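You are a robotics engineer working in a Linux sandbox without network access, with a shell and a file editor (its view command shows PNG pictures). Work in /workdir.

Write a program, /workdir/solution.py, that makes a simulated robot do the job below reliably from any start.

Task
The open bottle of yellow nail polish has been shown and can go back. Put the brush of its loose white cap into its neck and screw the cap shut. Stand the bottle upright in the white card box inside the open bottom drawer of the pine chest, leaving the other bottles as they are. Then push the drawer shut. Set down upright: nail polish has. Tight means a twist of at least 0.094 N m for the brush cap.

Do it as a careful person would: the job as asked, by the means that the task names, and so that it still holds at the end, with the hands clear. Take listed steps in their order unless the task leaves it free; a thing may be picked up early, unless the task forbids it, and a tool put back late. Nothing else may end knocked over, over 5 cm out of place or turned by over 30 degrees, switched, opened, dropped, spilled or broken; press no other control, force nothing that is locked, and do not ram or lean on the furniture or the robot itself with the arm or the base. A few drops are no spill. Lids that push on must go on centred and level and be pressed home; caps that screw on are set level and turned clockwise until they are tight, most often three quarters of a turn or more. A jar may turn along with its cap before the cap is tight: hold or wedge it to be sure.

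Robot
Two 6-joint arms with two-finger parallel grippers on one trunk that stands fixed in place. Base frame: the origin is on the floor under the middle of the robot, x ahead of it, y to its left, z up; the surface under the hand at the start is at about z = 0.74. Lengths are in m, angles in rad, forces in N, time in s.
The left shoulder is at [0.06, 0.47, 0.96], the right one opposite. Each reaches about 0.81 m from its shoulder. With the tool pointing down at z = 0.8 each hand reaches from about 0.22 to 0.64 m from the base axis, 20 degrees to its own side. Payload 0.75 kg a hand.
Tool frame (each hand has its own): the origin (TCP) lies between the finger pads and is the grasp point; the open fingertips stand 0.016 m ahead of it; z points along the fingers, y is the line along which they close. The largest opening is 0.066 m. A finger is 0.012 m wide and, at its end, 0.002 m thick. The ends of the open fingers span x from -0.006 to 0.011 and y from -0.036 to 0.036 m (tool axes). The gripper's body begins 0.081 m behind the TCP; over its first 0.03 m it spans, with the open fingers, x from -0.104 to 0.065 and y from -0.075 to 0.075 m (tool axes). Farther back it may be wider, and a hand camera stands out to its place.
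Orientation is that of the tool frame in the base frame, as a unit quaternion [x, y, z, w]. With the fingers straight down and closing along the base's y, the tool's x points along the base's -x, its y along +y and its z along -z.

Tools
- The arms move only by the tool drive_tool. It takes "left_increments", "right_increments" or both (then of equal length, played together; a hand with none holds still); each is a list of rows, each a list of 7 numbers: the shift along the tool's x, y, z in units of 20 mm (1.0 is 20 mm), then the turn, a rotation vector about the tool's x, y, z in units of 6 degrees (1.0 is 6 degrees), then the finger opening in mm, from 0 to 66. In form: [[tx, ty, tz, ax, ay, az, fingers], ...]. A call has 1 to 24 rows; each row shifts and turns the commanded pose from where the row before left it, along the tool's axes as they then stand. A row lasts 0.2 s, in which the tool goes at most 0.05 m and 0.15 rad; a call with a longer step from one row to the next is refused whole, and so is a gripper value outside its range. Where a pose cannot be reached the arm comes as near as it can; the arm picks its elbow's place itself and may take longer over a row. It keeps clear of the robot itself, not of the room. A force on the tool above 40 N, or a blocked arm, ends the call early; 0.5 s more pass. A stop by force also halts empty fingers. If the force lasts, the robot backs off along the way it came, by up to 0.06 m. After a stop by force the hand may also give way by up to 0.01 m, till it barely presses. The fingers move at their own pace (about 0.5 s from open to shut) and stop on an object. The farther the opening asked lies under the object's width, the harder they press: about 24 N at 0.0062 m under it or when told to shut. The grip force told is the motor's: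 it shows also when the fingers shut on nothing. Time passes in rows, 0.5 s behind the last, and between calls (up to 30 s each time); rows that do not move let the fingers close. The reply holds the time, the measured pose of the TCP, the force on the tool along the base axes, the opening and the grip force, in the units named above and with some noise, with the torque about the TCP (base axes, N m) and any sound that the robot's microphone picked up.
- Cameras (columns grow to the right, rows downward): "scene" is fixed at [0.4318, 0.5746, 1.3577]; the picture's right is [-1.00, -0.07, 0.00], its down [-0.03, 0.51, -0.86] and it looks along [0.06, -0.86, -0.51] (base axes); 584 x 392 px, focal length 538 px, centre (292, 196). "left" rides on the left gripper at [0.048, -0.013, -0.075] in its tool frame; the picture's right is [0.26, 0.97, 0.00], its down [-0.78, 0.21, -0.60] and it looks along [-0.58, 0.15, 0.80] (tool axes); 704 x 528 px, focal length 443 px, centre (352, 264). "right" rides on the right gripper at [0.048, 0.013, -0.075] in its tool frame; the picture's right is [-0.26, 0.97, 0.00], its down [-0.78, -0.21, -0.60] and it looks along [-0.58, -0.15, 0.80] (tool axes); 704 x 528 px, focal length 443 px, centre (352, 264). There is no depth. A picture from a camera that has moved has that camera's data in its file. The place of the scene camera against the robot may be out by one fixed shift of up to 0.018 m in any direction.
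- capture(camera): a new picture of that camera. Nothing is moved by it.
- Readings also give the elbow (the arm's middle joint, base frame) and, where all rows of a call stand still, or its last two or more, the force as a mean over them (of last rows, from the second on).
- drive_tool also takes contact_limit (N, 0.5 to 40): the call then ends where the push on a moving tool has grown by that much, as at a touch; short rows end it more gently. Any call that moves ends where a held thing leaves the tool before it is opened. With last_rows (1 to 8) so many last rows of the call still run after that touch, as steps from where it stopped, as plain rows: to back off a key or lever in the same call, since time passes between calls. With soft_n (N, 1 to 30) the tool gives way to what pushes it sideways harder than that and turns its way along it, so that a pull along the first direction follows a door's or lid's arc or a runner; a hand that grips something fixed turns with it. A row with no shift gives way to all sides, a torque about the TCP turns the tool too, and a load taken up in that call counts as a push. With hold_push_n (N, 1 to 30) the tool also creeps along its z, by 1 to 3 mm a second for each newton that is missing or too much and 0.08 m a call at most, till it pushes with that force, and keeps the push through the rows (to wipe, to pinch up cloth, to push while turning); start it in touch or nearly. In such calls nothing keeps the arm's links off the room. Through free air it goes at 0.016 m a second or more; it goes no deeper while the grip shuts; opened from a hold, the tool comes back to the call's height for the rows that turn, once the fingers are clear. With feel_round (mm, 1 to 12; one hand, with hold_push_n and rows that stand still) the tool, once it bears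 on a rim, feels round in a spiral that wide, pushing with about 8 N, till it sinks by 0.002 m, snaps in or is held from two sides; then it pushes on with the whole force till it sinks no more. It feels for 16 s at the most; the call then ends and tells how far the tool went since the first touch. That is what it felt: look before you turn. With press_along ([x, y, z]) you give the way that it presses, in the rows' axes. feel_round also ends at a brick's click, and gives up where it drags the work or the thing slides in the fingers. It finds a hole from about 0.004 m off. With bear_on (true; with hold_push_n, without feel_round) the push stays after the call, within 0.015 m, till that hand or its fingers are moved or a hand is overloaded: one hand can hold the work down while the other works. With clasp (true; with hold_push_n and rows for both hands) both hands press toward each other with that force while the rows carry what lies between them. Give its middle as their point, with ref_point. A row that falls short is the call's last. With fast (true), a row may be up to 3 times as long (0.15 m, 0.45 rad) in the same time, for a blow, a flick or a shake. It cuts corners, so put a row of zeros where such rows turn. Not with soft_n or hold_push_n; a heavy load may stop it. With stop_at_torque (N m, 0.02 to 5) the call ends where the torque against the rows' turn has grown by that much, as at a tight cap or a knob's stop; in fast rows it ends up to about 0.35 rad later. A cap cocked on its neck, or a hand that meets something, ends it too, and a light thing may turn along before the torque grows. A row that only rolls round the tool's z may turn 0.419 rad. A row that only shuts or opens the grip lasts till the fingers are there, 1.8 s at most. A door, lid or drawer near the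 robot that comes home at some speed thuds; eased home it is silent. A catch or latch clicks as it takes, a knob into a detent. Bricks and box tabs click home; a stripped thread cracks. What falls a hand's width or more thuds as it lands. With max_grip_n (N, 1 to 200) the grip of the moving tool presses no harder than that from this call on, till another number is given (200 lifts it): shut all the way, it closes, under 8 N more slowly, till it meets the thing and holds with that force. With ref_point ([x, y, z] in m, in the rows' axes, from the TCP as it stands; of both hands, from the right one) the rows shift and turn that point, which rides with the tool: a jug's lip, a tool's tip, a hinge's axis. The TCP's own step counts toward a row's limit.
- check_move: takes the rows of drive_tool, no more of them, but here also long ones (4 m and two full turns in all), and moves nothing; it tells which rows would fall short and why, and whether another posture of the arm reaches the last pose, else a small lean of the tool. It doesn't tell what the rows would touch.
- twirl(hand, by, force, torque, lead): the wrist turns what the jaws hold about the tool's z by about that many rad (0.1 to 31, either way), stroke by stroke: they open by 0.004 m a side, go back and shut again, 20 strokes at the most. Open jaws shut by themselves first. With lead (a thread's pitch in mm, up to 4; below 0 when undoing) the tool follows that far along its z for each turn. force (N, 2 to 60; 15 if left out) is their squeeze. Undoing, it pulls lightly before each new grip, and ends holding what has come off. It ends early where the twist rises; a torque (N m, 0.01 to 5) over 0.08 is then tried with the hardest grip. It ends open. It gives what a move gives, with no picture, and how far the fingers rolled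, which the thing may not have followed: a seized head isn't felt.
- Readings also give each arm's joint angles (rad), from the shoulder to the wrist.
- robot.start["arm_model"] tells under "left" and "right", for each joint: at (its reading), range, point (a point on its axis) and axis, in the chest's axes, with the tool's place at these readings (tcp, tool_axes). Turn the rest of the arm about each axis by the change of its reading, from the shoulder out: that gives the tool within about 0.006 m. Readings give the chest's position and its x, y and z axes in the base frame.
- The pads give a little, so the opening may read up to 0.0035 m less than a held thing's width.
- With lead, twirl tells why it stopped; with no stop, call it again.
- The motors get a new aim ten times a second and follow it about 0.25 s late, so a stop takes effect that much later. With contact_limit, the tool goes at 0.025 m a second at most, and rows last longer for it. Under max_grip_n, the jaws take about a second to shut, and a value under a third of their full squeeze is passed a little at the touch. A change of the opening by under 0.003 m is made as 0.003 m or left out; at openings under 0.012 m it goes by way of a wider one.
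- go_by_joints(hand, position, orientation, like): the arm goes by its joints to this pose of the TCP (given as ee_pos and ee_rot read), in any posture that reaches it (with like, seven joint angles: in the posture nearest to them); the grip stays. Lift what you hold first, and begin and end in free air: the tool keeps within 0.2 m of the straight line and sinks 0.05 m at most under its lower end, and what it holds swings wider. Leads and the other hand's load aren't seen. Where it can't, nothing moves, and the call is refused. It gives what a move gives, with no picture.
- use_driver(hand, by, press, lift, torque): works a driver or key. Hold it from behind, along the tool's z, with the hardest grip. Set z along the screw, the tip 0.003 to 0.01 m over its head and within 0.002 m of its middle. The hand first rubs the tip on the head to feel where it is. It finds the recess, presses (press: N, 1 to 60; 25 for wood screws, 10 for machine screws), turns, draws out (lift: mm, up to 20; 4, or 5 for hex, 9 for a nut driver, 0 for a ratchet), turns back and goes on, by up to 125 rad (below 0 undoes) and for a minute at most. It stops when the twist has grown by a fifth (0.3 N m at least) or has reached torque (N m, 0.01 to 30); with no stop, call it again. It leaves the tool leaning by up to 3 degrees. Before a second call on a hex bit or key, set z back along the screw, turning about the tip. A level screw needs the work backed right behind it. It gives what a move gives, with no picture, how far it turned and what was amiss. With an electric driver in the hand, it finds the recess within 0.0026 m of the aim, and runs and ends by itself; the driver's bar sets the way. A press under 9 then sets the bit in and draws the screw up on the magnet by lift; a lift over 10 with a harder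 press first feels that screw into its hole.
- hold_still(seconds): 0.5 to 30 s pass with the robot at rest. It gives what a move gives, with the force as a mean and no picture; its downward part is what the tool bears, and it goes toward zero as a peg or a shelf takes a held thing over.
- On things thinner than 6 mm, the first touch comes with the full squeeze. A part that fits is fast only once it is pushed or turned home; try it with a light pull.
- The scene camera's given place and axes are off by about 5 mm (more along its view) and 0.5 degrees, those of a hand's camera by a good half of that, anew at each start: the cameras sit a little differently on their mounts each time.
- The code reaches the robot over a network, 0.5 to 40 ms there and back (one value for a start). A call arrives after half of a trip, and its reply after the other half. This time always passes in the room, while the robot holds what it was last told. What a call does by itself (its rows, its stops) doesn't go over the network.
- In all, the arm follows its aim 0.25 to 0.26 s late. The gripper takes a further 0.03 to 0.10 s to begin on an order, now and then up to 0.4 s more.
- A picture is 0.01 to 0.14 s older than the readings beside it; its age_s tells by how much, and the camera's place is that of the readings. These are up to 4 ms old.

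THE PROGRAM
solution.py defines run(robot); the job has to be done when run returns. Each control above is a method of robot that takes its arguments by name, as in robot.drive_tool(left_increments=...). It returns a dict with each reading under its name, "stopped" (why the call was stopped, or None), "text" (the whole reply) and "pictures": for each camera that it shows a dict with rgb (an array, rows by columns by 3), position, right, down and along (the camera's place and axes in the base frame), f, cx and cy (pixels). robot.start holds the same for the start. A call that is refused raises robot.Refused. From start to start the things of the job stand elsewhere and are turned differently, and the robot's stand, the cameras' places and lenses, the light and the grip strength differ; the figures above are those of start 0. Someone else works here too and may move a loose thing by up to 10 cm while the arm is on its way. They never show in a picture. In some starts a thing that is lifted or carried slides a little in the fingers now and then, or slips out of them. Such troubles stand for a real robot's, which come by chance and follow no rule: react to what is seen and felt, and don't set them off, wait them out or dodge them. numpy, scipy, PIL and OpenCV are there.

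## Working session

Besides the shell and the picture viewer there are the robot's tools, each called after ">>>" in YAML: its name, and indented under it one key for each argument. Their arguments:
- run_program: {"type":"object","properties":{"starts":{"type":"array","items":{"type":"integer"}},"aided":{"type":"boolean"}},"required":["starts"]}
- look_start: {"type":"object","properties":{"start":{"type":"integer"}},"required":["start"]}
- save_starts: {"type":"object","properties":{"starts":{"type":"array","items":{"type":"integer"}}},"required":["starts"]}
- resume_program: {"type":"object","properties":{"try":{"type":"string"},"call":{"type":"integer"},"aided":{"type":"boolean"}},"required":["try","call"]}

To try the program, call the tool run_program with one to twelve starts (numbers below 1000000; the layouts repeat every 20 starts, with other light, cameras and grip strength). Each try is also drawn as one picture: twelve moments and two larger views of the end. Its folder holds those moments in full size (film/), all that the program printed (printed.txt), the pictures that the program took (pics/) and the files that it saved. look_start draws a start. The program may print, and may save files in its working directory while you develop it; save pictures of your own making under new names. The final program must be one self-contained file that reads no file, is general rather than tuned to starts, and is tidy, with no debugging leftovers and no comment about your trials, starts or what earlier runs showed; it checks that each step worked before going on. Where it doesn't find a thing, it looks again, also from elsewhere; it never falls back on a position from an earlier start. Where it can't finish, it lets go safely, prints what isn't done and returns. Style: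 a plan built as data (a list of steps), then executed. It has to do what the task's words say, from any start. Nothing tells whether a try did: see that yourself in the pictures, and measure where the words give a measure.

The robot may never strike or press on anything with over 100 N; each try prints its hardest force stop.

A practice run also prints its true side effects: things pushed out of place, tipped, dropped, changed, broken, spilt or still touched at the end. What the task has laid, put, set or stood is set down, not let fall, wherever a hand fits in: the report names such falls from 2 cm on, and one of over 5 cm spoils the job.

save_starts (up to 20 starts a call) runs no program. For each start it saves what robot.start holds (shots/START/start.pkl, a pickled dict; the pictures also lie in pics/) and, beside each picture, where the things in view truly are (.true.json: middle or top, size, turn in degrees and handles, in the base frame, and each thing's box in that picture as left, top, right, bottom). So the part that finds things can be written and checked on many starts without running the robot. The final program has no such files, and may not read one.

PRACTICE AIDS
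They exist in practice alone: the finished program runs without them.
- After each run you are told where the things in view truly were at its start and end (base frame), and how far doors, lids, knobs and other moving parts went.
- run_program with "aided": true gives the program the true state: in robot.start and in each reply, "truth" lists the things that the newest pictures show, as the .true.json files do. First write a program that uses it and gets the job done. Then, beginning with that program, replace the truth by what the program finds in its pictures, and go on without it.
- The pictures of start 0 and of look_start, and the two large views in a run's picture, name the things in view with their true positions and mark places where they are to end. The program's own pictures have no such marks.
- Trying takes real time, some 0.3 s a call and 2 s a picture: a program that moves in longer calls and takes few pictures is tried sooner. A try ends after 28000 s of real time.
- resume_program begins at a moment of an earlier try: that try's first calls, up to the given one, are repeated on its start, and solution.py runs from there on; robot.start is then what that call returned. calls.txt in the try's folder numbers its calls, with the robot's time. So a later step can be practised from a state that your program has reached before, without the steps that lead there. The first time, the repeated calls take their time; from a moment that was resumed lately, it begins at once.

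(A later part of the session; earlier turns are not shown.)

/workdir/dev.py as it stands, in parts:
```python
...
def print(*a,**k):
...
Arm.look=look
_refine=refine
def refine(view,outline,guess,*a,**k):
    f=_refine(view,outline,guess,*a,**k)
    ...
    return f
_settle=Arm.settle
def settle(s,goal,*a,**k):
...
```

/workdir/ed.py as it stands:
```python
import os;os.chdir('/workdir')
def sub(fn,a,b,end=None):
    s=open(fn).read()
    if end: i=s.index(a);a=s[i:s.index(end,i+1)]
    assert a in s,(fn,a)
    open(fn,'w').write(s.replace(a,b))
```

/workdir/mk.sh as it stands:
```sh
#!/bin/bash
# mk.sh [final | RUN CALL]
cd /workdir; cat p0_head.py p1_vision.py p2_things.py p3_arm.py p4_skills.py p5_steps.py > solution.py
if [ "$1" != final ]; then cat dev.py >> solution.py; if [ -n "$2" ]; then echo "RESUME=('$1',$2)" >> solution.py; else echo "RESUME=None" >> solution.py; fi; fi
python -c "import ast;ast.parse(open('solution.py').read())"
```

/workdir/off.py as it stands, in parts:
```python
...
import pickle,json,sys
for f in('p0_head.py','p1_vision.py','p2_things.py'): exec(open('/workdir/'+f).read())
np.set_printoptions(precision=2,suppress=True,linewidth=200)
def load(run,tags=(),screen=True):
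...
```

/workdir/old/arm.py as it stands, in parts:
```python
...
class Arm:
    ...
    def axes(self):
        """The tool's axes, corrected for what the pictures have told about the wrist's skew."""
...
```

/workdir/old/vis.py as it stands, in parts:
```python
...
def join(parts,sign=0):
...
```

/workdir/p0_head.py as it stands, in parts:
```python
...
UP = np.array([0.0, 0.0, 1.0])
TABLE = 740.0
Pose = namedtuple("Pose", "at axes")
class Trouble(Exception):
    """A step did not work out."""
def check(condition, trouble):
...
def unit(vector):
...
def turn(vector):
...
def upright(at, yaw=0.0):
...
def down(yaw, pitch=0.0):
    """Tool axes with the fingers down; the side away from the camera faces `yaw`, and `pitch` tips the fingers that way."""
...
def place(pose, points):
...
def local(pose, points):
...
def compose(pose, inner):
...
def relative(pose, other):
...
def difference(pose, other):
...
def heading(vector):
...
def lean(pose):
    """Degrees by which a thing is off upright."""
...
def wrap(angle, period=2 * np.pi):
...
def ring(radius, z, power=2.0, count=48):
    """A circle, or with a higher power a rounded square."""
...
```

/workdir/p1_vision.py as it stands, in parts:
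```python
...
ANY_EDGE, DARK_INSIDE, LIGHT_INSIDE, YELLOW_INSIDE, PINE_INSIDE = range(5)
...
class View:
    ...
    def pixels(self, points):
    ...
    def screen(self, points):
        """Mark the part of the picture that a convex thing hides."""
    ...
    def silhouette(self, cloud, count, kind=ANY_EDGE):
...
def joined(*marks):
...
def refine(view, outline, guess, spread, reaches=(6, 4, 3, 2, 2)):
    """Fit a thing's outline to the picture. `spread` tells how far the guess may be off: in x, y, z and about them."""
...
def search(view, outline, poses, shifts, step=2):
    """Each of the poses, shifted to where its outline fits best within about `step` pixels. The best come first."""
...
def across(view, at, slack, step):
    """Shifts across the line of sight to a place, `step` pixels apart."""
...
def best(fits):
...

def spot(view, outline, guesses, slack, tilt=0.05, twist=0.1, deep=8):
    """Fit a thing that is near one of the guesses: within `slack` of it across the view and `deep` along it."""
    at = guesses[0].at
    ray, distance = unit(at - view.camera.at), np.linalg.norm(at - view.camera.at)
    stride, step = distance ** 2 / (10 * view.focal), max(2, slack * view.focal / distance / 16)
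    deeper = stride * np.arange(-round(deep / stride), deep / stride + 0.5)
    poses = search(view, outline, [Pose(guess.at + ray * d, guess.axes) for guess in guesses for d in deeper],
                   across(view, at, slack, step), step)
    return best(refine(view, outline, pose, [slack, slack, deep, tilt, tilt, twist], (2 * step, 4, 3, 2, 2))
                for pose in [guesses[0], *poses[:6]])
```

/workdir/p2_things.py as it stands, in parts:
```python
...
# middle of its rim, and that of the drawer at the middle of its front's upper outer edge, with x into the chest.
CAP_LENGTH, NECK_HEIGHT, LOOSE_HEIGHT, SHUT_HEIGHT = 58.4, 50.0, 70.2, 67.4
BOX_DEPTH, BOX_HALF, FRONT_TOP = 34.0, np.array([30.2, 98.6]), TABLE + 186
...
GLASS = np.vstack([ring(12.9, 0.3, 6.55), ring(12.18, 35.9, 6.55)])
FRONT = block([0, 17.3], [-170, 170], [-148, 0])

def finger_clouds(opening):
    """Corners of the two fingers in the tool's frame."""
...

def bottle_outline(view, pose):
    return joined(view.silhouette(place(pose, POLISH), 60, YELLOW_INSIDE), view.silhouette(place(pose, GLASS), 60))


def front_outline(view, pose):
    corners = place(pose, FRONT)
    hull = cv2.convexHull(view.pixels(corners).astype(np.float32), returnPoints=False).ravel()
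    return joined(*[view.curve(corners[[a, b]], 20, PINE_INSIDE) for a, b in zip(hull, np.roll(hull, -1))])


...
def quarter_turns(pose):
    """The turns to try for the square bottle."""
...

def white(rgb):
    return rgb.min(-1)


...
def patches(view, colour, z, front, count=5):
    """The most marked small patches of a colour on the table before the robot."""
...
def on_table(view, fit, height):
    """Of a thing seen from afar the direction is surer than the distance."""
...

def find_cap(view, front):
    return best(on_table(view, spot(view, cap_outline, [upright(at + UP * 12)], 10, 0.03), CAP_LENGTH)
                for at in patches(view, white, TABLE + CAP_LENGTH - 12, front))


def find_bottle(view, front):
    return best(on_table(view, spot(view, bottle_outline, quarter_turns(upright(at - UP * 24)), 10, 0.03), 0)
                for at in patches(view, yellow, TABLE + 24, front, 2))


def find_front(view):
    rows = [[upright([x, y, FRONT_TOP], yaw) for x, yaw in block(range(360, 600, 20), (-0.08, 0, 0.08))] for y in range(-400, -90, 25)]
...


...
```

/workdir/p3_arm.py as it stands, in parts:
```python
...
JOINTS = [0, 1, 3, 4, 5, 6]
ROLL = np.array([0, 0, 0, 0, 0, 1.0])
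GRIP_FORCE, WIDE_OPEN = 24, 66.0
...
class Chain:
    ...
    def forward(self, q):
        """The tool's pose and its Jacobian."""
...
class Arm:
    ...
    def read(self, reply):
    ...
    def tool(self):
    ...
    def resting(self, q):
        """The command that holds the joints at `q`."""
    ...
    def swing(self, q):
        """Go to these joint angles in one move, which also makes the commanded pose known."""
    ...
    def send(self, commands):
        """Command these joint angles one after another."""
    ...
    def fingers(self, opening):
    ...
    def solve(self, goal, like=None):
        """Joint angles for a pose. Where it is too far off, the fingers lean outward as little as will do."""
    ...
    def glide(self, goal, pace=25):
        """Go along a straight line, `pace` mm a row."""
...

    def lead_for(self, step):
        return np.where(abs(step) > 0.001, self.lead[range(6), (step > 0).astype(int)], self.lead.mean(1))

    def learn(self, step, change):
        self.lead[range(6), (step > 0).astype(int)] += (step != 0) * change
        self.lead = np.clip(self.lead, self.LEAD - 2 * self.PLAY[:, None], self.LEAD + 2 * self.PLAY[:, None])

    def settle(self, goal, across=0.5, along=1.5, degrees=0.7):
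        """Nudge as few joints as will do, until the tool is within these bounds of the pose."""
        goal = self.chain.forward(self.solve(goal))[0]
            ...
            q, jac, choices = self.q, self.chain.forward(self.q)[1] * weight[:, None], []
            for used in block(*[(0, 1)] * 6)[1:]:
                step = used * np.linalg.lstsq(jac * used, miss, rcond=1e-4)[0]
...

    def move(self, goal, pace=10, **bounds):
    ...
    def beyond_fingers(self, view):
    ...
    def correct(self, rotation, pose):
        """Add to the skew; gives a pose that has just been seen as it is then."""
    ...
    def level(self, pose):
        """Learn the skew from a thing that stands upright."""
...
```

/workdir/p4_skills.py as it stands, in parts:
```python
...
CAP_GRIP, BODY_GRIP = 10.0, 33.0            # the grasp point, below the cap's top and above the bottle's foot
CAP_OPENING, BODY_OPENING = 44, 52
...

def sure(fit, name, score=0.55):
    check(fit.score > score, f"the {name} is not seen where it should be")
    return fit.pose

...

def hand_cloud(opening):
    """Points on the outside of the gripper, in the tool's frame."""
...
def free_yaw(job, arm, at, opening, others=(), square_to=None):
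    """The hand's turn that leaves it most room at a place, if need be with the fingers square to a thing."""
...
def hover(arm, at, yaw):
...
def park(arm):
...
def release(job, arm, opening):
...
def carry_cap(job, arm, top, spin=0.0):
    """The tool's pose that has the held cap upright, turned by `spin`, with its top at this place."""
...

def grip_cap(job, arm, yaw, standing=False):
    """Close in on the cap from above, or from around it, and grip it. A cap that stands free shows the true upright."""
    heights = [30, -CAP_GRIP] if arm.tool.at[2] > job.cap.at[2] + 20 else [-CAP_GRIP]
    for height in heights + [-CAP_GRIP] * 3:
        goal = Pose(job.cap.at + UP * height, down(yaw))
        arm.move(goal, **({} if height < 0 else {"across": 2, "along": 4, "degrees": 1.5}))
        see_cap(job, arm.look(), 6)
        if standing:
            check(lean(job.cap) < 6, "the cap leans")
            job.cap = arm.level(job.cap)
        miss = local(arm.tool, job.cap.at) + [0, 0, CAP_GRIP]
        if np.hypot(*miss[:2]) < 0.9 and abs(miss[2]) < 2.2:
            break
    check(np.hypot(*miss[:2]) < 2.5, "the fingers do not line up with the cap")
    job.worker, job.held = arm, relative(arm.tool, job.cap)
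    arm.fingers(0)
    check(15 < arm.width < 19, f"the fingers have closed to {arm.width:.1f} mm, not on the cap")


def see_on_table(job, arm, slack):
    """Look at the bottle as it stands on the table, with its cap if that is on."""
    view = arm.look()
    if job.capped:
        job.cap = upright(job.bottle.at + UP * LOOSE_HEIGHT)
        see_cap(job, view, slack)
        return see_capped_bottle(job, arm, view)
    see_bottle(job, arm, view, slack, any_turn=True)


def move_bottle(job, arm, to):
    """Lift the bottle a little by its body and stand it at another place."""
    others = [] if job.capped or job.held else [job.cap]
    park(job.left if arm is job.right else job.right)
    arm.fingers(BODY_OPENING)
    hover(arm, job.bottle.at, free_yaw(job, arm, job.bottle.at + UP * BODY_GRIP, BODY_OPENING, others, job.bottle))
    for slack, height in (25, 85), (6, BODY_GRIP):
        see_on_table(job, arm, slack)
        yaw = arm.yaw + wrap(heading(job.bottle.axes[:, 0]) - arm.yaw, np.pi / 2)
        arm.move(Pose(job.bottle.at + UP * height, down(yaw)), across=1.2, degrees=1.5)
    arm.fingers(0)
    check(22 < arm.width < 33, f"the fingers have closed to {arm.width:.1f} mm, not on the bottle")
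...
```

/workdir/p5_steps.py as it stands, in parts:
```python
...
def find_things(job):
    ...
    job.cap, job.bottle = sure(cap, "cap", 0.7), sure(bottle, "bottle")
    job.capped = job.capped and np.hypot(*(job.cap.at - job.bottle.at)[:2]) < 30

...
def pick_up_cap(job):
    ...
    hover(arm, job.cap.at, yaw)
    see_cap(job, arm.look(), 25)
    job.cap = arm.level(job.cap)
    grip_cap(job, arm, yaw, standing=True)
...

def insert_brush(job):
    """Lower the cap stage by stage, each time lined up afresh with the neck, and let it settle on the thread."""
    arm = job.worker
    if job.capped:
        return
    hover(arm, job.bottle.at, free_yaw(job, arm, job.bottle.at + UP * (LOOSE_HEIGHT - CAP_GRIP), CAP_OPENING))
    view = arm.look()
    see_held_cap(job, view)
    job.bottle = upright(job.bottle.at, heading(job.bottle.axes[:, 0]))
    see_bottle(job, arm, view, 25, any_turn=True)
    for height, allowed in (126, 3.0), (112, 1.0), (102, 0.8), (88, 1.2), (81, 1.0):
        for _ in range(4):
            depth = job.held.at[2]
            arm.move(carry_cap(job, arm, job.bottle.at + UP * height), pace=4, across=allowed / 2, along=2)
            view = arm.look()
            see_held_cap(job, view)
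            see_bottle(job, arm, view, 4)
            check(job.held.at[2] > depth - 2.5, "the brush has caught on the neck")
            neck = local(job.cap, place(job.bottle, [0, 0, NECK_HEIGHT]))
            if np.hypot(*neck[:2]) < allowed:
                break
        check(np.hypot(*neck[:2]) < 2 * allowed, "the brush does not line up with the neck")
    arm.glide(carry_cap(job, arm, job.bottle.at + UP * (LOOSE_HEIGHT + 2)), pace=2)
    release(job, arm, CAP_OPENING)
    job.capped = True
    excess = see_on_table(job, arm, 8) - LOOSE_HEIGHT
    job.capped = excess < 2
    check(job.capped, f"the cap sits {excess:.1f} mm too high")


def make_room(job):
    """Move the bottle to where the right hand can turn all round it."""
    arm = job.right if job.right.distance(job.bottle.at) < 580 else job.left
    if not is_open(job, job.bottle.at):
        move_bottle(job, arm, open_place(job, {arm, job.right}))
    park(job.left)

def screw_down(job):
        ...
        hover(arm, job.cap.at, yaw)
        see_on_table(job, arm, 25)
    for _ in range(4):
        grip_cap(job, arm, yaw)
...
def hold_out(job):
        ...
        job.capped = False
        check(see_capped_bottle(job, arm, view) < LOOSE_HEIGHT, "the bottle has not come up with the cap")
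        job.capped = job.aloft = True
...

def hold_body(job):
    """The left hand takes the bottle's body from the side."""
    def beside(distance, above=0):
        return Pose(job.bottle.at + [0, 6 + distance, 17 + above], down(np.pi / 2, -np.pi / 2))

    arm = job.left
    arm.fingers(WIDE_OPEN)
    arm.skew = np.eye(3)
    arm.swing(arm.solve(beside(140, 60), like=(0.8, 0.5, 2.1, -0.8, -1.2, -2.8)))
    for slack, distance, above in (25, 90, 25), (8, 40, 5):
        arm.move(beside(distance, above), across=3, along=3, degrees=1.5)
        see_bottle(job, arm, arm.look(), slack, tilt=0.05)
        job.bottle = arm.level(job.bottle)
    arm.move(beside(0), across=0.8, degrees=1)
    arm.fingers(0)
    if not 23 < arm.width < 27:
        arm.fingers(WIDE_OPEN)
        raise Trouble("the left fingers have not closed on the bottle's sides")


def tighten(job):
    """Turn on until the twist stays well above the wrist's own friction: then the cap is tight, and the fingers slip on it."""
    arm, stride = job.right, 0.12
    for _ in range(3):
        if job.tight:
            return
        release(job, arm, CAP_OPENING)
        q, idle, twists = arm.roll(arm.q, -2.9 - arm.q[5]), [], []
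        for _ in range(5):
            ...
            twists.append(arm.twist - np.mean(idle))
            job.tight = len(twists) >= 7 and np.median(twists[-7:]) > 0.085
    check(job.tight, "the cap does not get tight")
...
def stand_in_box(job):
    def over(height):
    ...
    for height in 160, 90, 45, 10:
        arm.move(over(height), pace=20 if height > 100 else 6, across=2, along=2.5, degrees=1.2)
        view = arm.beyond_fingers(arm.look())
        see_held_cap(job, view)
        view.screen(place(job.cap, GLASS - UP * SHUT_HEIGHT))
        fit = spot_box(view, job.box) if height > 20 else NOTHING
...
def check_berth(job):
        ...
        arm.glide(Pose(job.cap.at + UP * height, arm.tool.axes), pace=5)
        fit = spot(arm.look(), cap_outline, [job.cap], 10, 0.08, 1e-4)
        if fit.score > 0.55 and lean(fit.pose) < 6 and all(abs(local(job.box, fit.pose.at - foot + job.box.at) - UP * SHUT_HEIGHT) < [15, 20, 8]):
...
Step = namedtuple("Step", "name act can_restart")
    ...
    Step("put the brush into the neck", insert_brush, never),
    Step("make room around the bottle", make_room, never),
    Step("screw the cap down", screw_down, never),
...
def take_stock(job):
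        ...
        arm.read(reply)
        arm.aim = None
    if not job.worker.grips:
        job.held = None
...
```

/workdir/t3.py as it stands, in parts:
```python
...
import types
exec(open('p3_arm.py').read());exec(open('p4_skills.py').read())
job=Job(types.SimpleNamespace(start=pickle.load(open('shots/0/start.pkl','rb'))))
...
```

View /workdir/v/a.png

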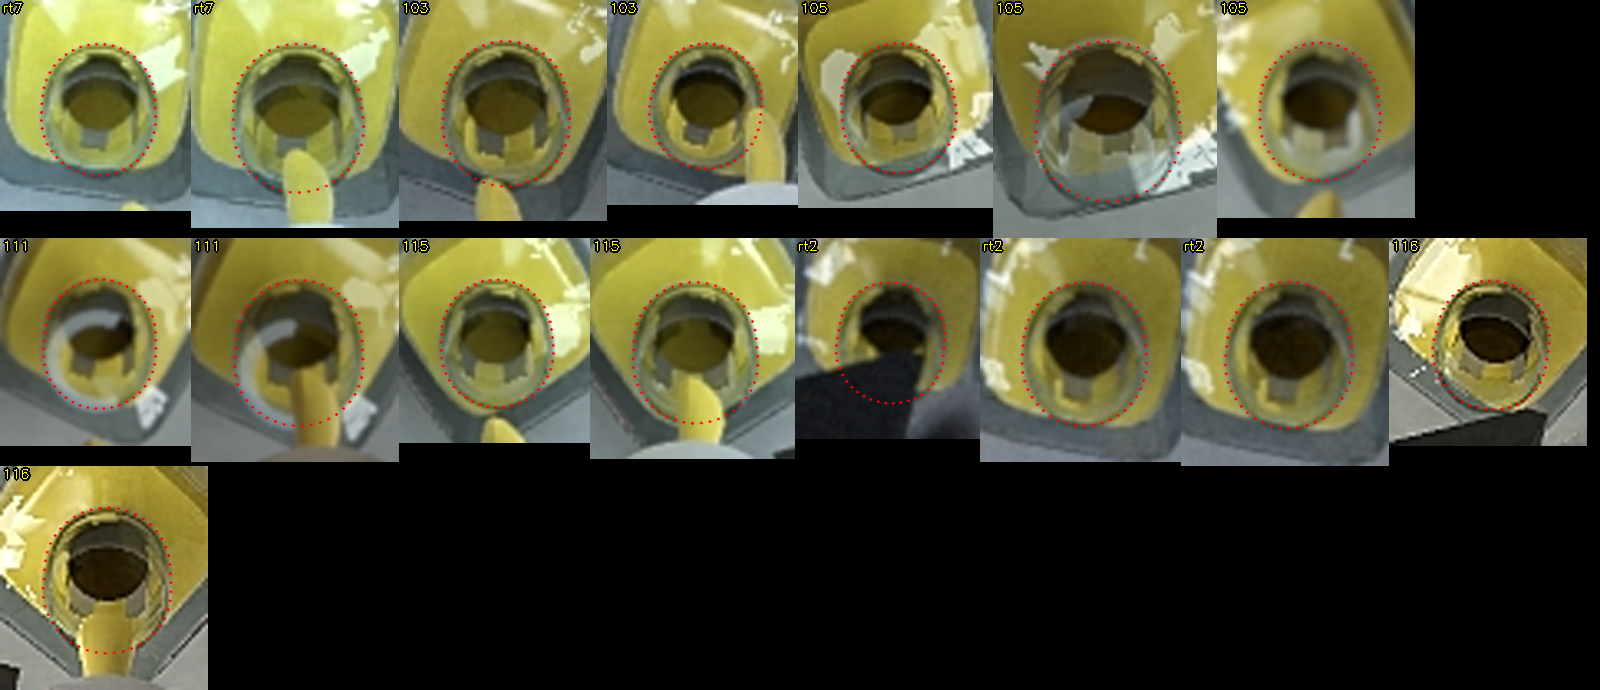

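```bash
cd /workdir && cp -r p?_*.py old/ && python - <<'EOF'
from ed import *
# ---- vision
s=open('p1_vision.py').read();i=s.index('def spot(')
s=s[:i]+'''def spot(view, outline, guesses, slack, deep, tilt, twist=0.1):
    """Fit a thing that is near one of the guesses: within `slack` of it across the view and `deep` along it."""
    at = guesses[0].at
    ray, distance = unit(at - view.camera.at), np.linalg.norm(at - view.camera.at)
    stride, step = distance ** 2 / (10 * view.focal), max(2, slack * view.focal / distance / 16)
    deeper = stride * np.arange(-round(deep / stride), deep / stride + 0.5)
    poses = search(view, outline, [Pose(guess.at + ray * d, guess.axes) for guess in guesses for d in deeper],
                   across(view, at, slack, step), step)
    fit = best(refine(view, outline, pose, [slack, slack, deep, tilt, tilt, twist], (2 * step, 4, 3, 2, 2))
               for pose in [guesses[0], *poses[:6]])
    if step > 3:
        return best([fit, spot(view, outline, [Pose(fit.pose.at, guess.axes) for guess in guesses], 5, deep, tilt, twist)])
    return fit
'''
open('p1_vision.py','w').write(s)
f='p2_things.py'
sub(f,'CAP_LENGTH, NECK_HEIGHT','''SKIRT_LENGTH, STEM_LENGTH, CAP_LENGTH = 27.5, 47.4, 58.4
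NECK_HEIGHT, LOOSE_HEIGHT, SHUT_HEIGHT = 50.0, 70.2, 67.4
BOX_DEPTH, BOX_HALF, FRONT_TOP = 34.0, np.array([30.2, 98.6]), TABLE + 186
CAP = np.vstack([ring(8.65, 0), ring(8.73, -SKIRT_LENGTH)])
BRUSH = np.vstack([ring(2.4, -SKIRT_LENGTH), ring(2.4, -CAP_LENGTH)])
POLISH = np.vstack([ring(half, z, 3.94) for half, z in
                    ((7.39, 9.6), (7.99, 11.6), (10.05, 22.0), (10.33, 31.4), (9.82, 34.3), (9.17, 36.1))])
GLASS = np.vstack([ring(12.9, 2.1, 6.55), ring(12.18, 37.7, 6.55)])
NECK = np.vstack([ring(6.08, 41.8), ring(6.01, 47.6)])
''','FRONT = block')
sub(f,'def bottle_outline','''def body_outline(view, pose):
    return joined(view.silhouette(place(pose, POLISH), 60, YELLOW_INSIDE), view.silhouette(place(pose, GLASS), 60))


def bottle_outline(view, pose):
    return joined(body_outline(view, pose), view.silhouette(place(pose, NECK), 48))


''','def front_outline')
sub(f,'def white(rgb)','''def leanings(pose, angle):
    """The tilts to try for the round cap."""
    return [Pose(pose.at, turn(angle * np.array([x, y, 0])) @ pose.axes) for x, y in ((0, 0), (1, 0), (-1, 0), (0, 1), (0, -1))]


def white(rgb)''')
sub(f,'def find_cap','''def find_cap(view, front):
    return best(on_table(view, spot(view, cap_outline, [upright(at + UP * 12)], 10, 10, 0.03), CAP_LENGTH)
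                for at in patches(view, white, TABLE + CAP_LENGTH - 12, front))


def find_bottle(view, front):
    return best(on_table(view, spot(view, body_outline, quarter_turns(upright(at - UP * 24)), 10, 10, 0.03), 0)
                for at in patches(view, yellow, TABLE + 24, front, 2))


''','def find_front')
# ---- arm
f='p3_arm.py'
sub(f,'ROLL = np.array([0, 0, 0, 0, 0, 1.0])','SHOULDER, ROLL = np.eye(6)[[1, 5]]')
sub(f,'    def lead_for(self','''    def dip(self, depth):
        """Lower the tool by the shoulder alone. The other joints stick, so its way is a known arc."""
        step = SHOULDER * depth / self.distance(self.reading.at)
        self.send([self.q + step * part + self.lead_for(step) for part in (0, 0.25, 0.5, 0.75, 1, 1, 1)] + [self.resting(self.q + step)])

    def slant(self, point):
        """The way of a point that rides with the tool, for each mm of a dip."""
        shift, spin = (self.chain.forward(self.q)[1] @ SHOULDER).reshape(2, 3)
        way = shift + np.cross(spin, point - self.reading.at)
        return way / -way[2]

    def lead_for(self''')
sub(f,'self.LEAD - 2 * self.PLAY[:, None], self.LEAD + 2 * self.PLAY[:, None]','self.LEAD - 3 * self.PLAY[:, None], self.LEAD + 3 * self.PLAY[:, None]')
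sub(f,'    def settle(','''    def settle(self, goal, across=0.5, along=1.5, degrees=0.7, point=None):
        """Nudge as few joints as will do, until the tool is within these bounds of the pose.

        With a `point` the bounds are for that point, and across the way that a dip takes it.
        """
        goal, gauge = self.chain.forward(self.solve(goal))[0], np.eye(6)
        if point is not None:
            gauge[:3, 3:] = np.cross(np.eye(3), point - goal.at).T
            gauge[:2] += np.outer(self.slant(point)[:2], gauge[2])
        gauge /= np.r_[across, across, along, np.radians([degrees, degrees, 3 * degrees])][:, None]
        for _ in range(10):
            miss = gauge @ difference(goal, self.reading)
            if max(np.hypot(*miss[:2]), abs(miss[2]), np.hypot(*miss[3:5]), abs(miss[5])) < 1:
                return
            q, jac, choices = self.q, gauge @ self.chain.forward(self.q)[1], []
''','            for used in block')
# ---- skills
f='p4_skills.py'
sub(f,'def sure(','''def sure(fit, name, score):
    check(fit.score > score, f"the {name} is not seen where it should be")
    return fit.pose


def raised(pose, by):
    return Pose(pose.at + UP * by, pose.axes)


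def see_cap(job, view, slack, deep=6, tilt=0.0):
    guesses = leanings(job.cap, tilt) if tilt else [job.cap]
    job.cap = sure(spot(view, cap_outline, guesses, slack, deep, 0.1, 1e-4), "cap", 0.6)
    view.screen(place(job.cap, CAP))


def see_held_cap(job, view):
    job.cap = compose(view.tool, job.held)
    see_cap(job, view, 6, 5, 0.12)
    job.held = relative(view.tool, job.cap)
    view.screen(place(job.cap, BRUSH))


def see_bottle(job, arm, view, slack, deep=5, any_turn=False, tilt=0.003):
    guesses = quarter_turns(job.bottle) if any_turn else [job.bottle]
    job.bottle = sure(spot(arm.beyond_fingers(view), bottle_outline, guesses, slack, deep, tilt), "bottle", 0.5)


def see_capped_bottle(job, arm, view, deep=5):
    """Find the bottle under the cap that has just been seen; gives the height of the two together."""
    job.bottle = Pose(place(job.cap, [0, 0, -LOOSE_HEIGHT]), job.cap.axes)
    see_bottle(job, arm, view, 3 + deep / 2, deep, any_turn=True, tilt=0.01)
    return local(job.bottle, job.cap.at)[2]


def see_on_table(job, arm, slack):
    """Look at the bottle that stands on the table, and at its cap if that is on or in the hand. The bottle shows the true upright."""
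    view, deep, wide = arm.look(), 5 + slack / 4, slack > 15
    job.bottle = upright(job.bottle.at, heading(job.bottle.axes[:, 0]))
    if arm.grips:
        see_held_cap(job, view)
    elif job.capped:
        job.cap = upright(job.bottle.at + UP * (LOOSE_HEIGHT + 3))
        see_cap(job, view, slack, deep + 3, 0.12)
        job.bottle = Pose(job.cap.at - UP * (LOOSE_HEIGHT + 3), job.bottle.axes)
        slack, deep = 10, 8
    see_bottle(job, arm, view, slack, deep, any_turn=True, tilt=0.1 if wide or not job.capped else 0.01)
    if wide or not job.capped:
        check(lean(job.bottle) < 15, "the bottle leans")
        cap = relative(job.bottle, job.cap)
        job.bottle = arm.level(job.bottle)
        if arm.grips or job.capped:
            job.cap = compose(job.bottle, cap)


''','def hand_cloud')
sub(f,'def grip_cap','''def grip_cap(job, arm, yaw, standing=False):
    """Close in on the cap from above, or from around it, and grip it. A cap that stands free shows the true upright."""
    for above in [40] * int(arm.tool.at[2] > job.cap.at[2] + 20) + [0] * 4:
        goal = Pose(place(job.cap, [0, 0, -CAP_GRIP]) + UP * above, down(yaw))
        arm.move(goal, **({"across": 2, "along": 4, "degrees": 1.5} if above else {}))
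        see_cap(job, arm.look(), 8)
        if standing:
            check(lean(job.cap) < 6, "the cap leans")
            job.cap = arm.level(job.cap)
        miss = local(arm.tool, place(job.cap, [0, 0, -CAP_GRIP]))
        if np.hypot(*miss[:2]) < 0.9 and abs(miss[2]) < 2.2:
            break
    check(np.hypot(*miss[:2]) < 2.5, "the fingers do not line up with the cap")
    job.worker, job.held = arm, relative(arm.tool, job.cap)
    arm.fingers(0)
    check(15 < arm.width < 19, f"the fingers have closed to {arm.width:.1f} mm, not on the cap")


def pass_rim(job, arm, length, allowed):
    """Take the part of the held cap that is `length` below its top past the rim of the neck: line it up, dip it and look."""
    def look():
        view = arm.look()
        see_held_cap(job, view)
        see_bottle(job, arm, view, 4)
        rim, end = place(job.bottle, [0, 0, NECK_HEIGHT]), place(job.cap, [0, 0, -length])
        print('GATE' if 0 else '  gate', length, 'gap %.1f' % (end - rim)[2], 'off', (end - rim)[:2], 'at rim', (end + arm.slant(rim) * (end - rim)[2] - rim)[:2])
        return (end - rim)[2], end + arm.slant(rim) * (end - rim)[2] - rim

    for aside in np.array([[0, 0, 0], [0, 0, 0], [0.7, 0, 0], [-0.7, 0, 0], [0, 0.7, 0], [0, -0.7, 0]]):
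        for _ in range(4):
            rim = place(job.bottle, [0, 0, NECK_HEIGHT])
            end = rim + aside - 2.8 * arm.slant(rim)
            arm.move(carry_cap(job, arm, end + UP * length), pace=4, across=0.7 * allowed, along=1.8, degrees=1, point=end)
            gap, miss = look()
            if np.linalg.norm(miss - aside) < allowed and gap < 5:
                break
        arm.dip(max(gap, 0) + 4)
        if look()[0] < -1.5:
            return
    raise Trouble("the cap catches on the neck")


''','def move_bottle')
sub(f,'for slack, height in (25, 85), (6, BODY_GRIP):','for slack, height in (40, 85), (8, BODY_GRIP):')
# ---- steps
f='p5_steps.py'
sub(f,'see_cap(job, arm.look(), 25)\n    job.cap = arm.level','see_cap(job, arm.look(), 40, 15, 0.1)\n    check(lean(job.cap) < 15, "the cap leans")\n    job.cap = arm.level')
sub(f,'def insert_brush','''def insert_brush(job):
    arm = job.worker
    if job.capped:
        return
    hover(arm, job.bottle.at, free_yaw(job, arm, job.bottle.at + UP * (LOOSE_HEIGHT - CAP_GRIP), CAP_OPENING))
    see_on_table(job, arm, 40)
    arm.move(carry_cap(job, arm, job.bottle.at + UP * (NECK_HEIGHT + CAP_LENGTH + 12)), across=2, along=3, degrees=1.5)
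    see_on_table(job, arm, 6)
    pass_rim(job, arm, CAP_LENGTH, 0.9)
    pass_rim(job, arm, STEM_LENGTH, 0.7)


def seat_cap(job):
    """Lower the cap over the neck and let it settle on the thread. If it has lodged higher up, take it again."""
    arm = job.worker
    if not job.held:
        arm = job.right if job.right.distance(job.bottle.at) < 580 else job.left
        park(job.left if arm is job.right else job.right)
        arm.fingers(CAP_OPENING)
        hover(arm, job.bottle.at, free_yaw(job, arm, job.cap.at - UP * CAP_GRIP, CAP_OPENING))
        see_on_table(job, arm, 40)
    for _ in range(3):
        if job.held:
            pass_rim(job, arm, SKIRT_LENGTH, 0.45)
            release(job, arm, CAP_OPENING)
            job.capped = True
            see_on_table(job, arm, 6)
        cap = relative(job.bottle, job.cap)
        if cap.at[2] < LOOSE_HEIGHT + 2.5 and lean(cap) < 4.5:
            return
        grip_cap(job, arm, arm.yaw)
        see_held_cap(job, arm.look())
    raise Trouble("the cap does not settle on the thread")


''','def make_room')
sub(f,'''        see_on_table(job, arm, 25)
    for _ in range(4):''','''        see_on_table(job, arm, 40)
    for _ in range(4):''')
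sub(f,'check(see_capped_bottle(job, arm, view) < LOOSE_HEIGHT, "the','check(see_capped_bottle(job, arm, view, 16) < LOOSE_HEIGHT + 2, "the')
sub(f,'def hold_body','''def hold_body(job):
    """The left hand takes the bottle's body from the side. It learns its skew from where the right hand has the bottle."""
    def beside(distance, above=0, aside=0):
        return Pose(job.bottle.at + [aside, 6 + distance, 18 + above], down(np.pi / 2, -np.pi / 2))

    arm = job.left
    arm.fingers(WIDE_OPEN)
    arm.skew = np.eye(3)
    arm.swing(arm.solve(beside(140, 60), like=(0.8, 0.5, 2.1, -0.8, -1.2, -2.8)))
    for aside in 0, 35, -35:
        arm.move(beside(100, 25, aside), across=4, along=4, degrees=2)
        fit = spot(arm.beyond_fingers(arm.look()), body_outline, leanings(job.bottle, 0.12), 65, 20, 0.1)
        if fit.score > 0.6:
            break
    seen = arm.level(sure(fit, "bottle", 0.55))
    job.bottle = arm.correct(turn(UP * wrap(heading(job.bottle.at - arm.tool.at) - heading(seen.at - arm.tool.at))), seen)
    for distance, above in (70, 15), (30, 0):
        arm.move(beside(distance, above), across=3, along=3, degrees=1.5)
        fit = spot(arm.beyond_fingers(arm.look()), body_outline, leanings(upright(job.bottle.at), 0.06), 12, 12, 0.05)
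        job.bottle = arm.level(sure(fit, "bottle", 0.55))
    arm.move(beside(0), across=0.8, degrees=1)
    arm.fingers(0)
    if not 23 < arm.width < 27:
        arm.fingers(WIDE_OPEN)
        raise Trouble("the left fingers have not closed on the bottle's sides")


''','def tighten')
sub(f,'''            job.tight = len(twists) >= 7 and np.median(twists[-7:]) > 0.085''','''            job.tight = len(twists) >= 9 and np.sort(twists[-9:])[3] > 0.094''')
sub(f,'''        arm.move(over(height), pace=20 if height > 100 else 6, across=2, along=2.5, degrees=1.2)
        view = arm.beyond_fingers(arm.look())
        see_held_cap(job, view)
        view.screen(place(job.cap, GLASS - UP * SHUT_HEIGHT))''','''        if height > 50:
            arm.glide(over(height), pace=20)
        else:
            arm.move(over(height), pace=6, across=2, along=2.5, degrees=1.2)
        view = arm.look()
        see_held_cap(job, view)
        arm.beyond_fingers(view).screen(place(job.cap, GLASS - UP * SHUT_HEIGHT))''')
sub(f,'fit = spot(arm.look(), cap_outline, [job.cap], 10, 0.08, 1e-4)','fit = spot(arm.look(), cap_outline, [job.cap], 12, 8, 0.08, 1e-4)')
sub(f,'''    Step("make room''','''    Step("set the cap on the neck", seat_cap, never),
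    Step("make room''')
sub(f,'''        arm.aim = None
    if not job.worker''','''        arm.aim, arm.lead = None, arm.LEAD.copy()
    if not job.worker''')
sub(f,'''    job.capped = job.capped and np.hypot(*(job.cap.at - job.bottle.at)[:2]) < 30''','''    job.capped = not job.held and np.hypot(*(job.cap.at - job.bottle.at)[:2]) < 19''')
EOF
cat > b2.py <<'EOF'
# recovery of spot() from perturbed guesses, and scores with nothing there
from off import *
import time
REF=pickle.load(open('ref.pkl','rb'));rng=np.random.default_rng(1);R={}
for r in sys.argv[1:]:
  for v in load(r,screen=False):
    o=REF.get((r,v.tag),{})
    if rng.random()<.5: continue
    for k,f in o.items():
        p=Pose(*f[0]);wide=np.linalg.norm(p.at-v.camera.at)>(120 if k=='cap' else 185)
        if k=='bottle':
            p=Pose(place(p,[0,0,-1.8]),p.axes)
            for c in finger_clouds(v.width): v.screen(place(v.tool,c))
        if f[1]>.72 and v.tag[:6]!='hold_b':
            s,d,t=(40,15,.1) if wide else (6,5,.06);a=rng.random()*7
            g=Pose(p.at+np.r_[np.array([np.cos(a),np.sin(a)])*s*rng.uniform(0,.8),d*rng.uniform(-.5,.5)],turn(np.r_[rng.uniform(-t,t,2),0]*(k=='cap' or wide))@p.axes)
            t0=time.time()
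            run=lambda g:spot(v,cap_outline,leanings(g,.1),s,d,.1,1e-4) if k=='cap' else spot(v,bottle_outline,quarter_turns(Pose(g.at,g.axes@turn(UP*rng.random()))),s,d,.1 if wide else .003)
            fit=run(g);dt=time.time()-t0;c=[0,0,-14 if k=='cap' else 25];e=np.linalg.norm(place(fit.pose,c)-place(p,c))
            none=run(Pose(g.at+v.tool.axes[:,0]*-75*(1 if wide else .5),g.axes)).score
            R.setdefault((k,bool(wide)),[]).append((e,fit.score,dt,none))
            if e>1.5: print(r,v.tag,k,wide,'e %.1f %.2f ref %.2f'%(e,fit.score,f[1]))
        if k=='cap': v.screen(place(p,CAP));v.screen(place(p,BRUSH))
for k,a in R.items(): a=np.array(a);print(k,len(a),'err',np.percentile(a[:,0],[50,90,100]),'score',np.percentile(a[:,1],[0,10,50]),'t %.2f'%a[:,2].mean(),'none',np.percentile(a[:,3],[50,90,100]))
EOF
time python b2.py 020_start7 022_start2 022_start103 022_start105 022_start111 022_start115
```

```text
022_start103 insert_brush.12 bottle True e 3.0 0.81 ref 0.90
022_start103 insert_brush.35 bottle True e 11.8 0.69 ref 0.79
('cap', True) 7 err [0.03 0.05 0.06] score [0.92 0.95 0.99] t 0.66 none [0.52 0.67 0.68]
('cap', False) 45 err [0.01 0.05 0.08] score [0.73 0.83 0.9 ] t 0.40 none [0.33 0.44 0.47]
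('bottle', False) 21 err [0.12 0.41 1.02] score [0.76 0.81 0.88] t 0.18 none [0.14 0.23 0.31]
('bottle', True) 12 err [ 0.57  2.81 11.83] score [0.69 0.81 0.9 ] t 1.03 none [0.32 0.43 0.48]
real	1m3.872s
user	1m3.661s
sys	0m1.947s
```

```bash
cd /workdir && python - <<'EOF'
from ed import *
sub('p1_vision.py','''        return best([fit, spot(view, outline, [Pose(fit.pose.at, guess.axes) for guess in guesses], 5, deep, tilt, twist)])''','''        return spot(view, outline, [compose(fit.pose, relative(guesses[0], guess)) for guess in guesses], 5, deep, tilt, twist)''')
sub('p5_steps.py','''    see_on_table(job, arm, 6)
    pass_rim(job, arm, CAP''','''    see_on_table(job, arm, 12)
    pass_rim(job, arm, CAP''')
sub('dev.py','''_refine=refine
''','''def logged(fn):
    depth=[0]
    def g(view,outline,guess,*a,**k):
        depth[0]+=1;INSIDE[0]+=1
        try: f=fn(view,outline,guess,*a,**k)
        finally: depth[0]-=1;INSIDE[0]-=1
        if hasattr(view,'fits') and not INSIDE[0]:
            n=outline.__name__.split('_')[0].replace('body','bottle');view.fits.append((n,tuple(f.pose),f.score,view.pixels(outline(view,f.pose)[0]),tuple(guess[0] if isinstance(guess,list) else guess)))
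            if f.score>(.55 if n in('box','front') else .45 if 'find' in CUR[0] else 0): print(f'   {n} {f.score:.2f}',f.pose.at,'rel',local(view.tool,f.pose.at),'lean %.1f yaw %.0f'%(lean(f.pose),np.degrees(heading(f.pose.axes[:,0]))))
        return f
    return g
INSIDE=[0];refine=logged(refine);spot=logged(spot)
''','_settle=')
EOF
python b2.py 022_start103 022_start105 022_start2; ./mk.sh
```

```text
022_start103 insert_brush.35 bottle True e 2.0 0.84 ref 0.79
('cap', False) 25 err [0.02 0.04 0.35] score [0.73 0.82 0.88] t 0.43 none [0.36 0.48 0.5 ]
('bottle', False) 11 err [0.28 0.83 0.84] score [0.82 0.84 0.88] t 0.19 none [0.2  0.24 0.27]
('cap', True) 1 err [0.07 0.07 0.07] score [0.97 0.97 0.97] t 1.05 none [0.52 0.52 0.52]
('bottle', True) 6 err [0.73 1.61 2.  ] score [0.7  0.77 0.89] t 0.85 none [0.3  0.47 0.53]
```

>>> run_program:
  starts: [2,103,105,115]
  aided: true

```text
start 2: the program ran to its end; ended at 6 s after 5 calls; force stops 0; side effects: none; picture: runs/023_start2/film.png
truly, at the start (base frame, m): nail polish bottle middle [0.275, 0.09, 0.765], turned 34.0 degrees; white card box top [0.485, -0.152, 0.802], turned -93.0 degrees; bottom drawer middle [0.593, -0.198, 0.831], slid to 0.253 (shut 0.0, open 0.27); brush cap middle [0.28, 0.05, 0.769], turned -90.0 degrees; brush cap middle [0.467, -0.229, 0.84], turned -94.0 degrees; brush cap middle [0.495, -0.221, 0.84], turned -94.0 degrees; nail polish bottle middle [0.467, -0.229, 0.827], turned -94.0 degrees; brush cap middle [0.502, -0.075, 0.84], turned -94.0 degrees; brush cap middle [0.495, -0.312, 0.836], turned -60.0 degrees; nail polish bottle middle [0.495, -0.221, 0.827], turned -94.0 degrees; brush cap middle [0.542, -0.216, 0.843], turned -98.0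 degrees; card box middle [0.485, -0.152, 0.818], turned -93.0 degrees; brush cap middle [0.545, -0.161, 0.843], turned -80.0 degrees; brush cap middle [0.555, -0.189, 0.843], turned -90.0 degrees; brush cap middle [0.539, -0.244, 0.833], turned -50.0 degrees; brush cap middle [0.531, -0.269, 0.833], turned -120.0 degrees
truly, at the end (base frame, m): nail polish bottle middle [0.275, 0.09, 0.765], turned 34.0 degrees; white card box top [0.485, -0.152, 0.802], turned -93.0 degrees; bottom drawer middle [0.593, -0.198, 0.831], slid to 0.253 (shut 0.0, open 0.27); brush cap middle [0.44, 0.415, 0.779], turned -90.0 degrees; brush cap middle [0.467, -0.229, 0.84], turned -94.0 degrees; brush cap middle [0.41, 0.47, 0.779], turned -90.0 degrees; brush cap middle [0.495, -0.221, 0.84], turned -94.0 degrees; settled polish bottle middle [0.44, 0.415, 0.765], turned -90.0 degrees; nail polish bottle middle [0.467, -0.229, 0.827], turned -94.0 degrees; settled polish bottle middle [0.41, 0.47, 0.765], turned -90.0 degrees; brush cap middle [0.502, -0.075, 0.84], turned -94.0 degrees; brush cap middle [0.495, -0.312, 0.836], turned -60.0 degrees; nail polish bottle middle [0.495, -0.221, 0.827], turned -94.0 degrees; brush cap middle [0.542, -0.216, 0.843], turned -98.0 degrees; card box middle [0.485, -0.152, 0.818], turned -93.0 degrees; brush cap middle [0.545, -0.161, 0.843], turned -80.0 degrees
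truly, parts that move: bottom drawer slides from 0 (shut) to 270 (open) mm: 253 at the start, 253 to 253 on the way, 253 at the end
CRASH in get_ready   File "solution.py", line 1306, in act
    return step.act(job)
           ~~~~~~~~^^^^^
  File "solution.py", line 869, in get_ready
    arm.lens = Pose(local(sure(fit, "fingertip"), view.camera.at), arm.lens.axes)
                          ~~~~^^^^^^^^^^^^^^^^^^
TypeError: sure() missing 1 required positional argument: 'score'

END call 5 t 5.7

start 103: the program ran to its end; ended at 6 s after 5 calls; force stops 0; side effects: none; picture: runs/023_start103/film.png
truly, at the start (base frame, m): nail polish bottle middle [0.323, -0.094, 0.765], turned 21.0 degrees; bottom drawer middle [0.593, -0.248, 0.831], slid to 0.253 (shut 0.0, open 0.27); brush cap middle [0.495, -0.362, 0.836], turned -60.0 degrees; brush cap middle [0.28, 0.0, 0.769], turned -90.0 degrees; brush cap middle [0.467, -0.279, 0.84], turned -94.0 degrees; brush cap middle [0.544, -0.362, 0.833], turned -90.0 degrees; nail polish bottle middle [0.495, -0.362, 0.823], turned -60.0 degrees; swatch plate middle [0.4, 0.04, 0.745], turned -90.0 degrees; brush cap middle [0.531, -0.319, 0.833], turned -120.0 degrees; brush cap middle [0.495, -0.271, 0.84], turned -94.0 degrees; brush cap middle [0.539, -0.294, 0.833], turned -50.0 degrees; brush cap middle [0.576, -0.344, 0.834], turned -90.0 degrees; brush cap middle [0.557, -0.313, 0.833], turned -90.0 degrees; brush cap middle [0.6, -0.378, 0.838], turned -90.0 degrees; buffing block middle [0.48, 0.04, 0.752], turned -86.0 degrees; brush cap middle [0.542, -0.266, 0.843], turned -98.0 degrees
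truly, at the end (base frame, m): nail polish bottle middle [0.323, -0.094, 0.765], turned 21.0 degrees; bottom drawer middle [0.593, -0.248, 0.831], slid to 0.253 (shut 0.0, open 0.27); brush cap middle [0.495, -0.362, 0.836], turned -60.0 degrees; brush cap middle [0.44, 0.365, 0.779], turned -90.0 degrees; brush cap middle [0.41, 0.42, 0.779], turned -90.0 degrees; brush cap middle [0.467, -0.279, 0.84], turned -94.0 degrees; brush cap middle [0.544, -0.362, 0.833], turned -90.0 degrees; nail polish bottle middle [0.495, -0.362, 0.823], turned -60.0 degrees; brush cap middle [0.531, -0.319, 0.833], turned -120.0 degrees; settled polish bottle middle [0.44, 0.365, 0.765], turned -90.0 degrees; brush cap middle [0.495, -0.271, 0.84], turned -94.0 degrees; settled polish bottle middle [0.41, 0.42, 0.765], turned -90.0 degrees; brush cap middle [0.539, -0.294, 0.833], turned -50.0 degrees; brush cap middle [0.576, -0.344, 0.834], turned -90.0 degrees; brush cap middle [0.557, -0.313, 0.833], turned -90.0 degrees; brush cap middle [0.6, -0.378, 0.838], turned -90.0 degrees
truly, parts that move: bottom drawer slides from 0 (shut) to 270 (open) mm: 253 at the start, 253 to 253 on the way, 253 at the end
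CRASH in get_ready   File "solution.py", line 1306, in act
    return step.act(job)
           ~~~~~~~~^^^^^
  File "solution.py", line 869, in get_ready
    arm.lens = Pose(local(sure(fit, "fingertip"), view.camera.at), arm.lens.axes)
                          ~~~~^^^^^^^^^^^^^^^^^^
TypeError: sure() missing 1 required positional argument: 'score'

END call 5 t 6.5

start 105: the program ran to its end; ended at 6 s after 5 calls; force stops 0; side effects: none; picture: runs/023_start105/film.png
truly, at the start (base frame, m): nail polish bottle middle [0.389, -0.05, 0.765], turned -116.0 degrees; white card box top [0.535, -0.152, 0.802], turned -93.0 degrees; bottom drawer middle [0.643, -0.198, 0.831], slid to 0.253 (shut 0.0, open 0.27); brush cap middle [0.33, 0.05, 0.769], turned -90.0 degrees; brush cap middle [0.517, -0.229, 0.84], turned -94.0 degrees; brush cap middle [0.552, -0.075, 0.84], turned -94.0 degrees; swatch plate middle [0.45, 0.09, 0.745], turned -90.0 degrees; brush cap middle [0.545, -0.221, 0.84], turned -94.0 degrees; nail polish bottle middle [0.517, -0.229, 0.827], turned -94.0 degrees; nail polish bottle middle [0.552, -0.075, 0.827], turned -94.0 degrees; brush cap middle [0.545, -0.312, 0.836], turned -60.0 degrees; nail polish bottle middle [0.545, -0.221, 0.827], turned -94.0 degrees; brush cap middle [0.592, -0.216, 0.843], turned -98.0 degrees; card box middle [0.535, -0.152, 0.818], turned -93.0 degrees; buffing block middle [0.53, 0.09, 0.752], turned -86.0 degrees; brush cap middle [0.595, -0.161, 0.843], turned -80.0 degrees
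truly, at the end (base frame, m): nail polish bottle middle [0.389, -0.05, 0.765], turned -116.0 degrees; white card box top [0.535, -0.152, 0.802], turned -93.0 degrees; bottom drawer middle [0.643, -0.198, 0.831], slid to 0.253 (shut 0.0, open 0.27); brush cap middle [0.517, -0.229, 0.84], turned -94.0 degrees; brush cap middle [0.545, -0.221, 0.84], turned -94.0 degrees; nail polish bottle middle [0.517, -0.229, 0.827], turned -94.0 degrees; brush cap middle [0.545, -0.312, 0.836], turned -60.0 degrees; nail polish bottle middle [0.545, -0.221, 0.827], turned -94.0 degrees; brush cap middle [0.592, -0.216, 0.843], turned -98.0 degrees; card box middle [0.535, -0.152, 0.818], turned -93.0 degrees; brush cap middle [0.552, -0.075, 0.84], turned -94.0 degrees; brush cap middle [0.49, 0.415, 0.779], turned -90.0 degrees; brush cap middle [0.595, -0.161, 0.843], turned -80.0 degrees; brush cap middle [0.581, -0.269, 0.833], turned -120.0 degrees; brush cap middle [0.589, -0.244, 0.833], turned -50.0 degrees; brush cap middle [0.46, 0.47, 0.779], turned -90.0 degrees
truly, parts that move: bottom drawer slides from 0 (shut) to 270 (open) mm: 253 at the start, 253 to 253 on the way, 253 at the end
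CRASH in get_ready   File "solution.py", line 1306, in act
    return step.act(job)
           ~~~~~~~~^^^^^
  File "solution.py", line 869, in get_ready
    arm.lens = Pose(local(sure(fit, "fingertip"), view.camera.at), arm.lens.axes)
                          ~~~~^^^^^^^^^^^^^^^^^^
TypeError: sure() missing 1 required positional argument: 'score'

END call 5 t 6.0

start 115: the program ran to its end; ended at 6 s after 5 calls; force stops 0; side effects: none; picture: runs/023_start115/film.png
truly, at the start (base frame, m): nail polish bottle middle [0.413, -0.04, 0.765], turned -56.0 degrees; white card box top [0.536, -0.202, 0.802], turned -93.0 degrees; bottom drawer middle [0.643, -0.247, 0.831], slid to 0.253 (shut 0.0, open 0.27); brush cap middle [0.33, 0.0, 0.769], turned -90.0 degrees; swatch plate middle [0.45, 0.04, 0.745], turned -90.0 degrees; brush cap middle [0.517, -0.279, 0.84], turned -94.0 degrees; buffing block middle [0.53, 0.04, 0.752], turned -86.0 degrees; brush cap middle [0.545, -0.362, 0.836], turned -60.0 degrees; brush cap middle [0.545, -0.271, 0.84], turned -94.0 degrees; brush cap middle [0.581, -0.319, 0.833], turned -120.0 degrees; nail polish bottle middle [0.545, -0.362, 0.823], turned -60.0 degrees; nail polish bottle middle [0.545, -0.271, 0.827], turned -94.0 degrees; brush cap middle [0.592, -0.266, 0.843], turned -98.0 degrees; brush cap middle [0.589, -0.294, 0.833], turned -50.0 degrees; brush cap middle [0.594, -0.362, 0.833], turned -90.0 degrees; brush cap middle [0.616, -0.122, 0.843], turned -70.0 degrees
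truly, at the end (base frame, m): nail polish bottle middle [0.413, -0.04, 0.765], turned -56.0 degrees; white card box top [0.536, -0.202, 0.802], turned -93.0 degrees; bottom drawer middle [0.643, -0.247, 0.831], slid to 0.253 (shut 0.0, open 0.27); brush cap middle [0.517, -0.279, 0.84], turned -94.0 degrees; brush cap middle [0.46, 0.42, 0.779], turned -90.0 degrees; brush cap middle [0.49, 0.365, 0.779], turned -90.0 degrees; brush cap middle [0.545, -0.362, 0.836], turned -60.0 degrees; brush cap middle [0.545, -0.271, 0.84], turned -94.0 degrees; nail polish bottle middle [0.517, -0.279, 0.827], turned -94.0 degrees; settled polish bottle middle [0.46, 0.42, 0.765], turned -90.0 degrees; settled polish bottle middle [0.49, 0.365, 0.765], turned -90.0 degrees; brush cap middle [0.581, -0.319, 0.833], turned -120.0 degrees; nail polish bottle middle [0.545, -0.362, 0.823], turned -60.0 degrees; nail polish bottle middle [0.545, -0.271, 0.827], turned -94.0 degrees; brush cap middle [0.592, -0.266, 0.843], turned -98.0 degrees; brush cap middle [0.589, -0.294, 0.833], turned -50.0 degrees
truly, parts that move: bottom drawer slides from 0 (shut) to 270 (open) mm: 253 at the start, 253 to 253 on the way, 253 at the end
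CRASH in get_ready   File "solution.py", line 1306, in act
    return step.act(job)
           ~~~~~~~~^^^^^
  File "solution.py", line 869, in get_ready
    arm.lens = Pose(local(sure(fit, "fingertip"), view.camera.at), arm.lens.axes)
                          ~~~~^^^^^^^^^^^^^^^^^^
TypeError: sure() missing 1 required positional argument: 'score'

END call 5 t 6.2
```

```bash
cd /workdir && cat > chk.py <<'EOF'
# static check of the final build: undefined names, arities, unused names
import ast,builtins,inspect,re
src=''.join(open(f'/workdir/{f}').read() for f in('p0_head.py','p1_vision.py','p2_things.py','p3_arm.py','p4_skills.py','p5_steps.py'))
G={};exec(compile(src,'s','exec'),G);T=ast.parse(src)
import dis,types
def walk(c):
    for i in dis.get_instructions(c):
        if i.opname=='LOAD_GLOBAL' and i.argval not in G and not hasattr(builtins,i.argval): print('undefined',i.argval,'in',c.co_name)
    for k in c.co_consts:
        if isinstance(k,types.CodeType): walk(k)
walk(compile(src,'s','exec'))
M={n:f for c in('Arm','View','Chain') for n,f in vars(G[c]).items() if inspect.isfunction(f)}
for n in ast.walk(T):
    if isinstance(n,ast.Call) and not any(isinstance(a,ast.Starred) for a in n.args) and all(k.arg for k in n.keywords):
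        f=None;extra=[]
        if isinstance(n.func,ast.Name) and inspect.isfunction(G.get(n.func.id)) and G[n.func.id].__module__ in(None,'builtins'): f=G[n.func.id]
        elif isinstance(n.func,ast.Attribute) and n.func.attr in M: f=M[n.func.attr];extra=[0]
        if f:
            try: inspect.signature(f).bind(*extra,*n.args,**{k.arg:0 for k in n.keywords})
            except TypeError as e: print('arity',ast.unparse(n)[:90],e)
for name in [k for k in G if not k.startswith('__')]+list(M):
    if len(re.findall(r'\b%s\b'%name,src))<2 and name not in('run','__init__'): print('unused',name)
for l in src.split('\n'):
    if len(l)>140: print('long',l[:60])
EOF
echo 'python chk.py' >> mk.sh; sed -i 's/^def sure(fit, name, score):/def sure(fit, name, score=0.55):/' p4_skills.py; ./mk.sh
```

```text
long         print('GATE' if 0 else '  gate', length, 'gap %.1f' 
long         if fit.score > 0.55 and lean(fit.pose) < 6 and all(a
```

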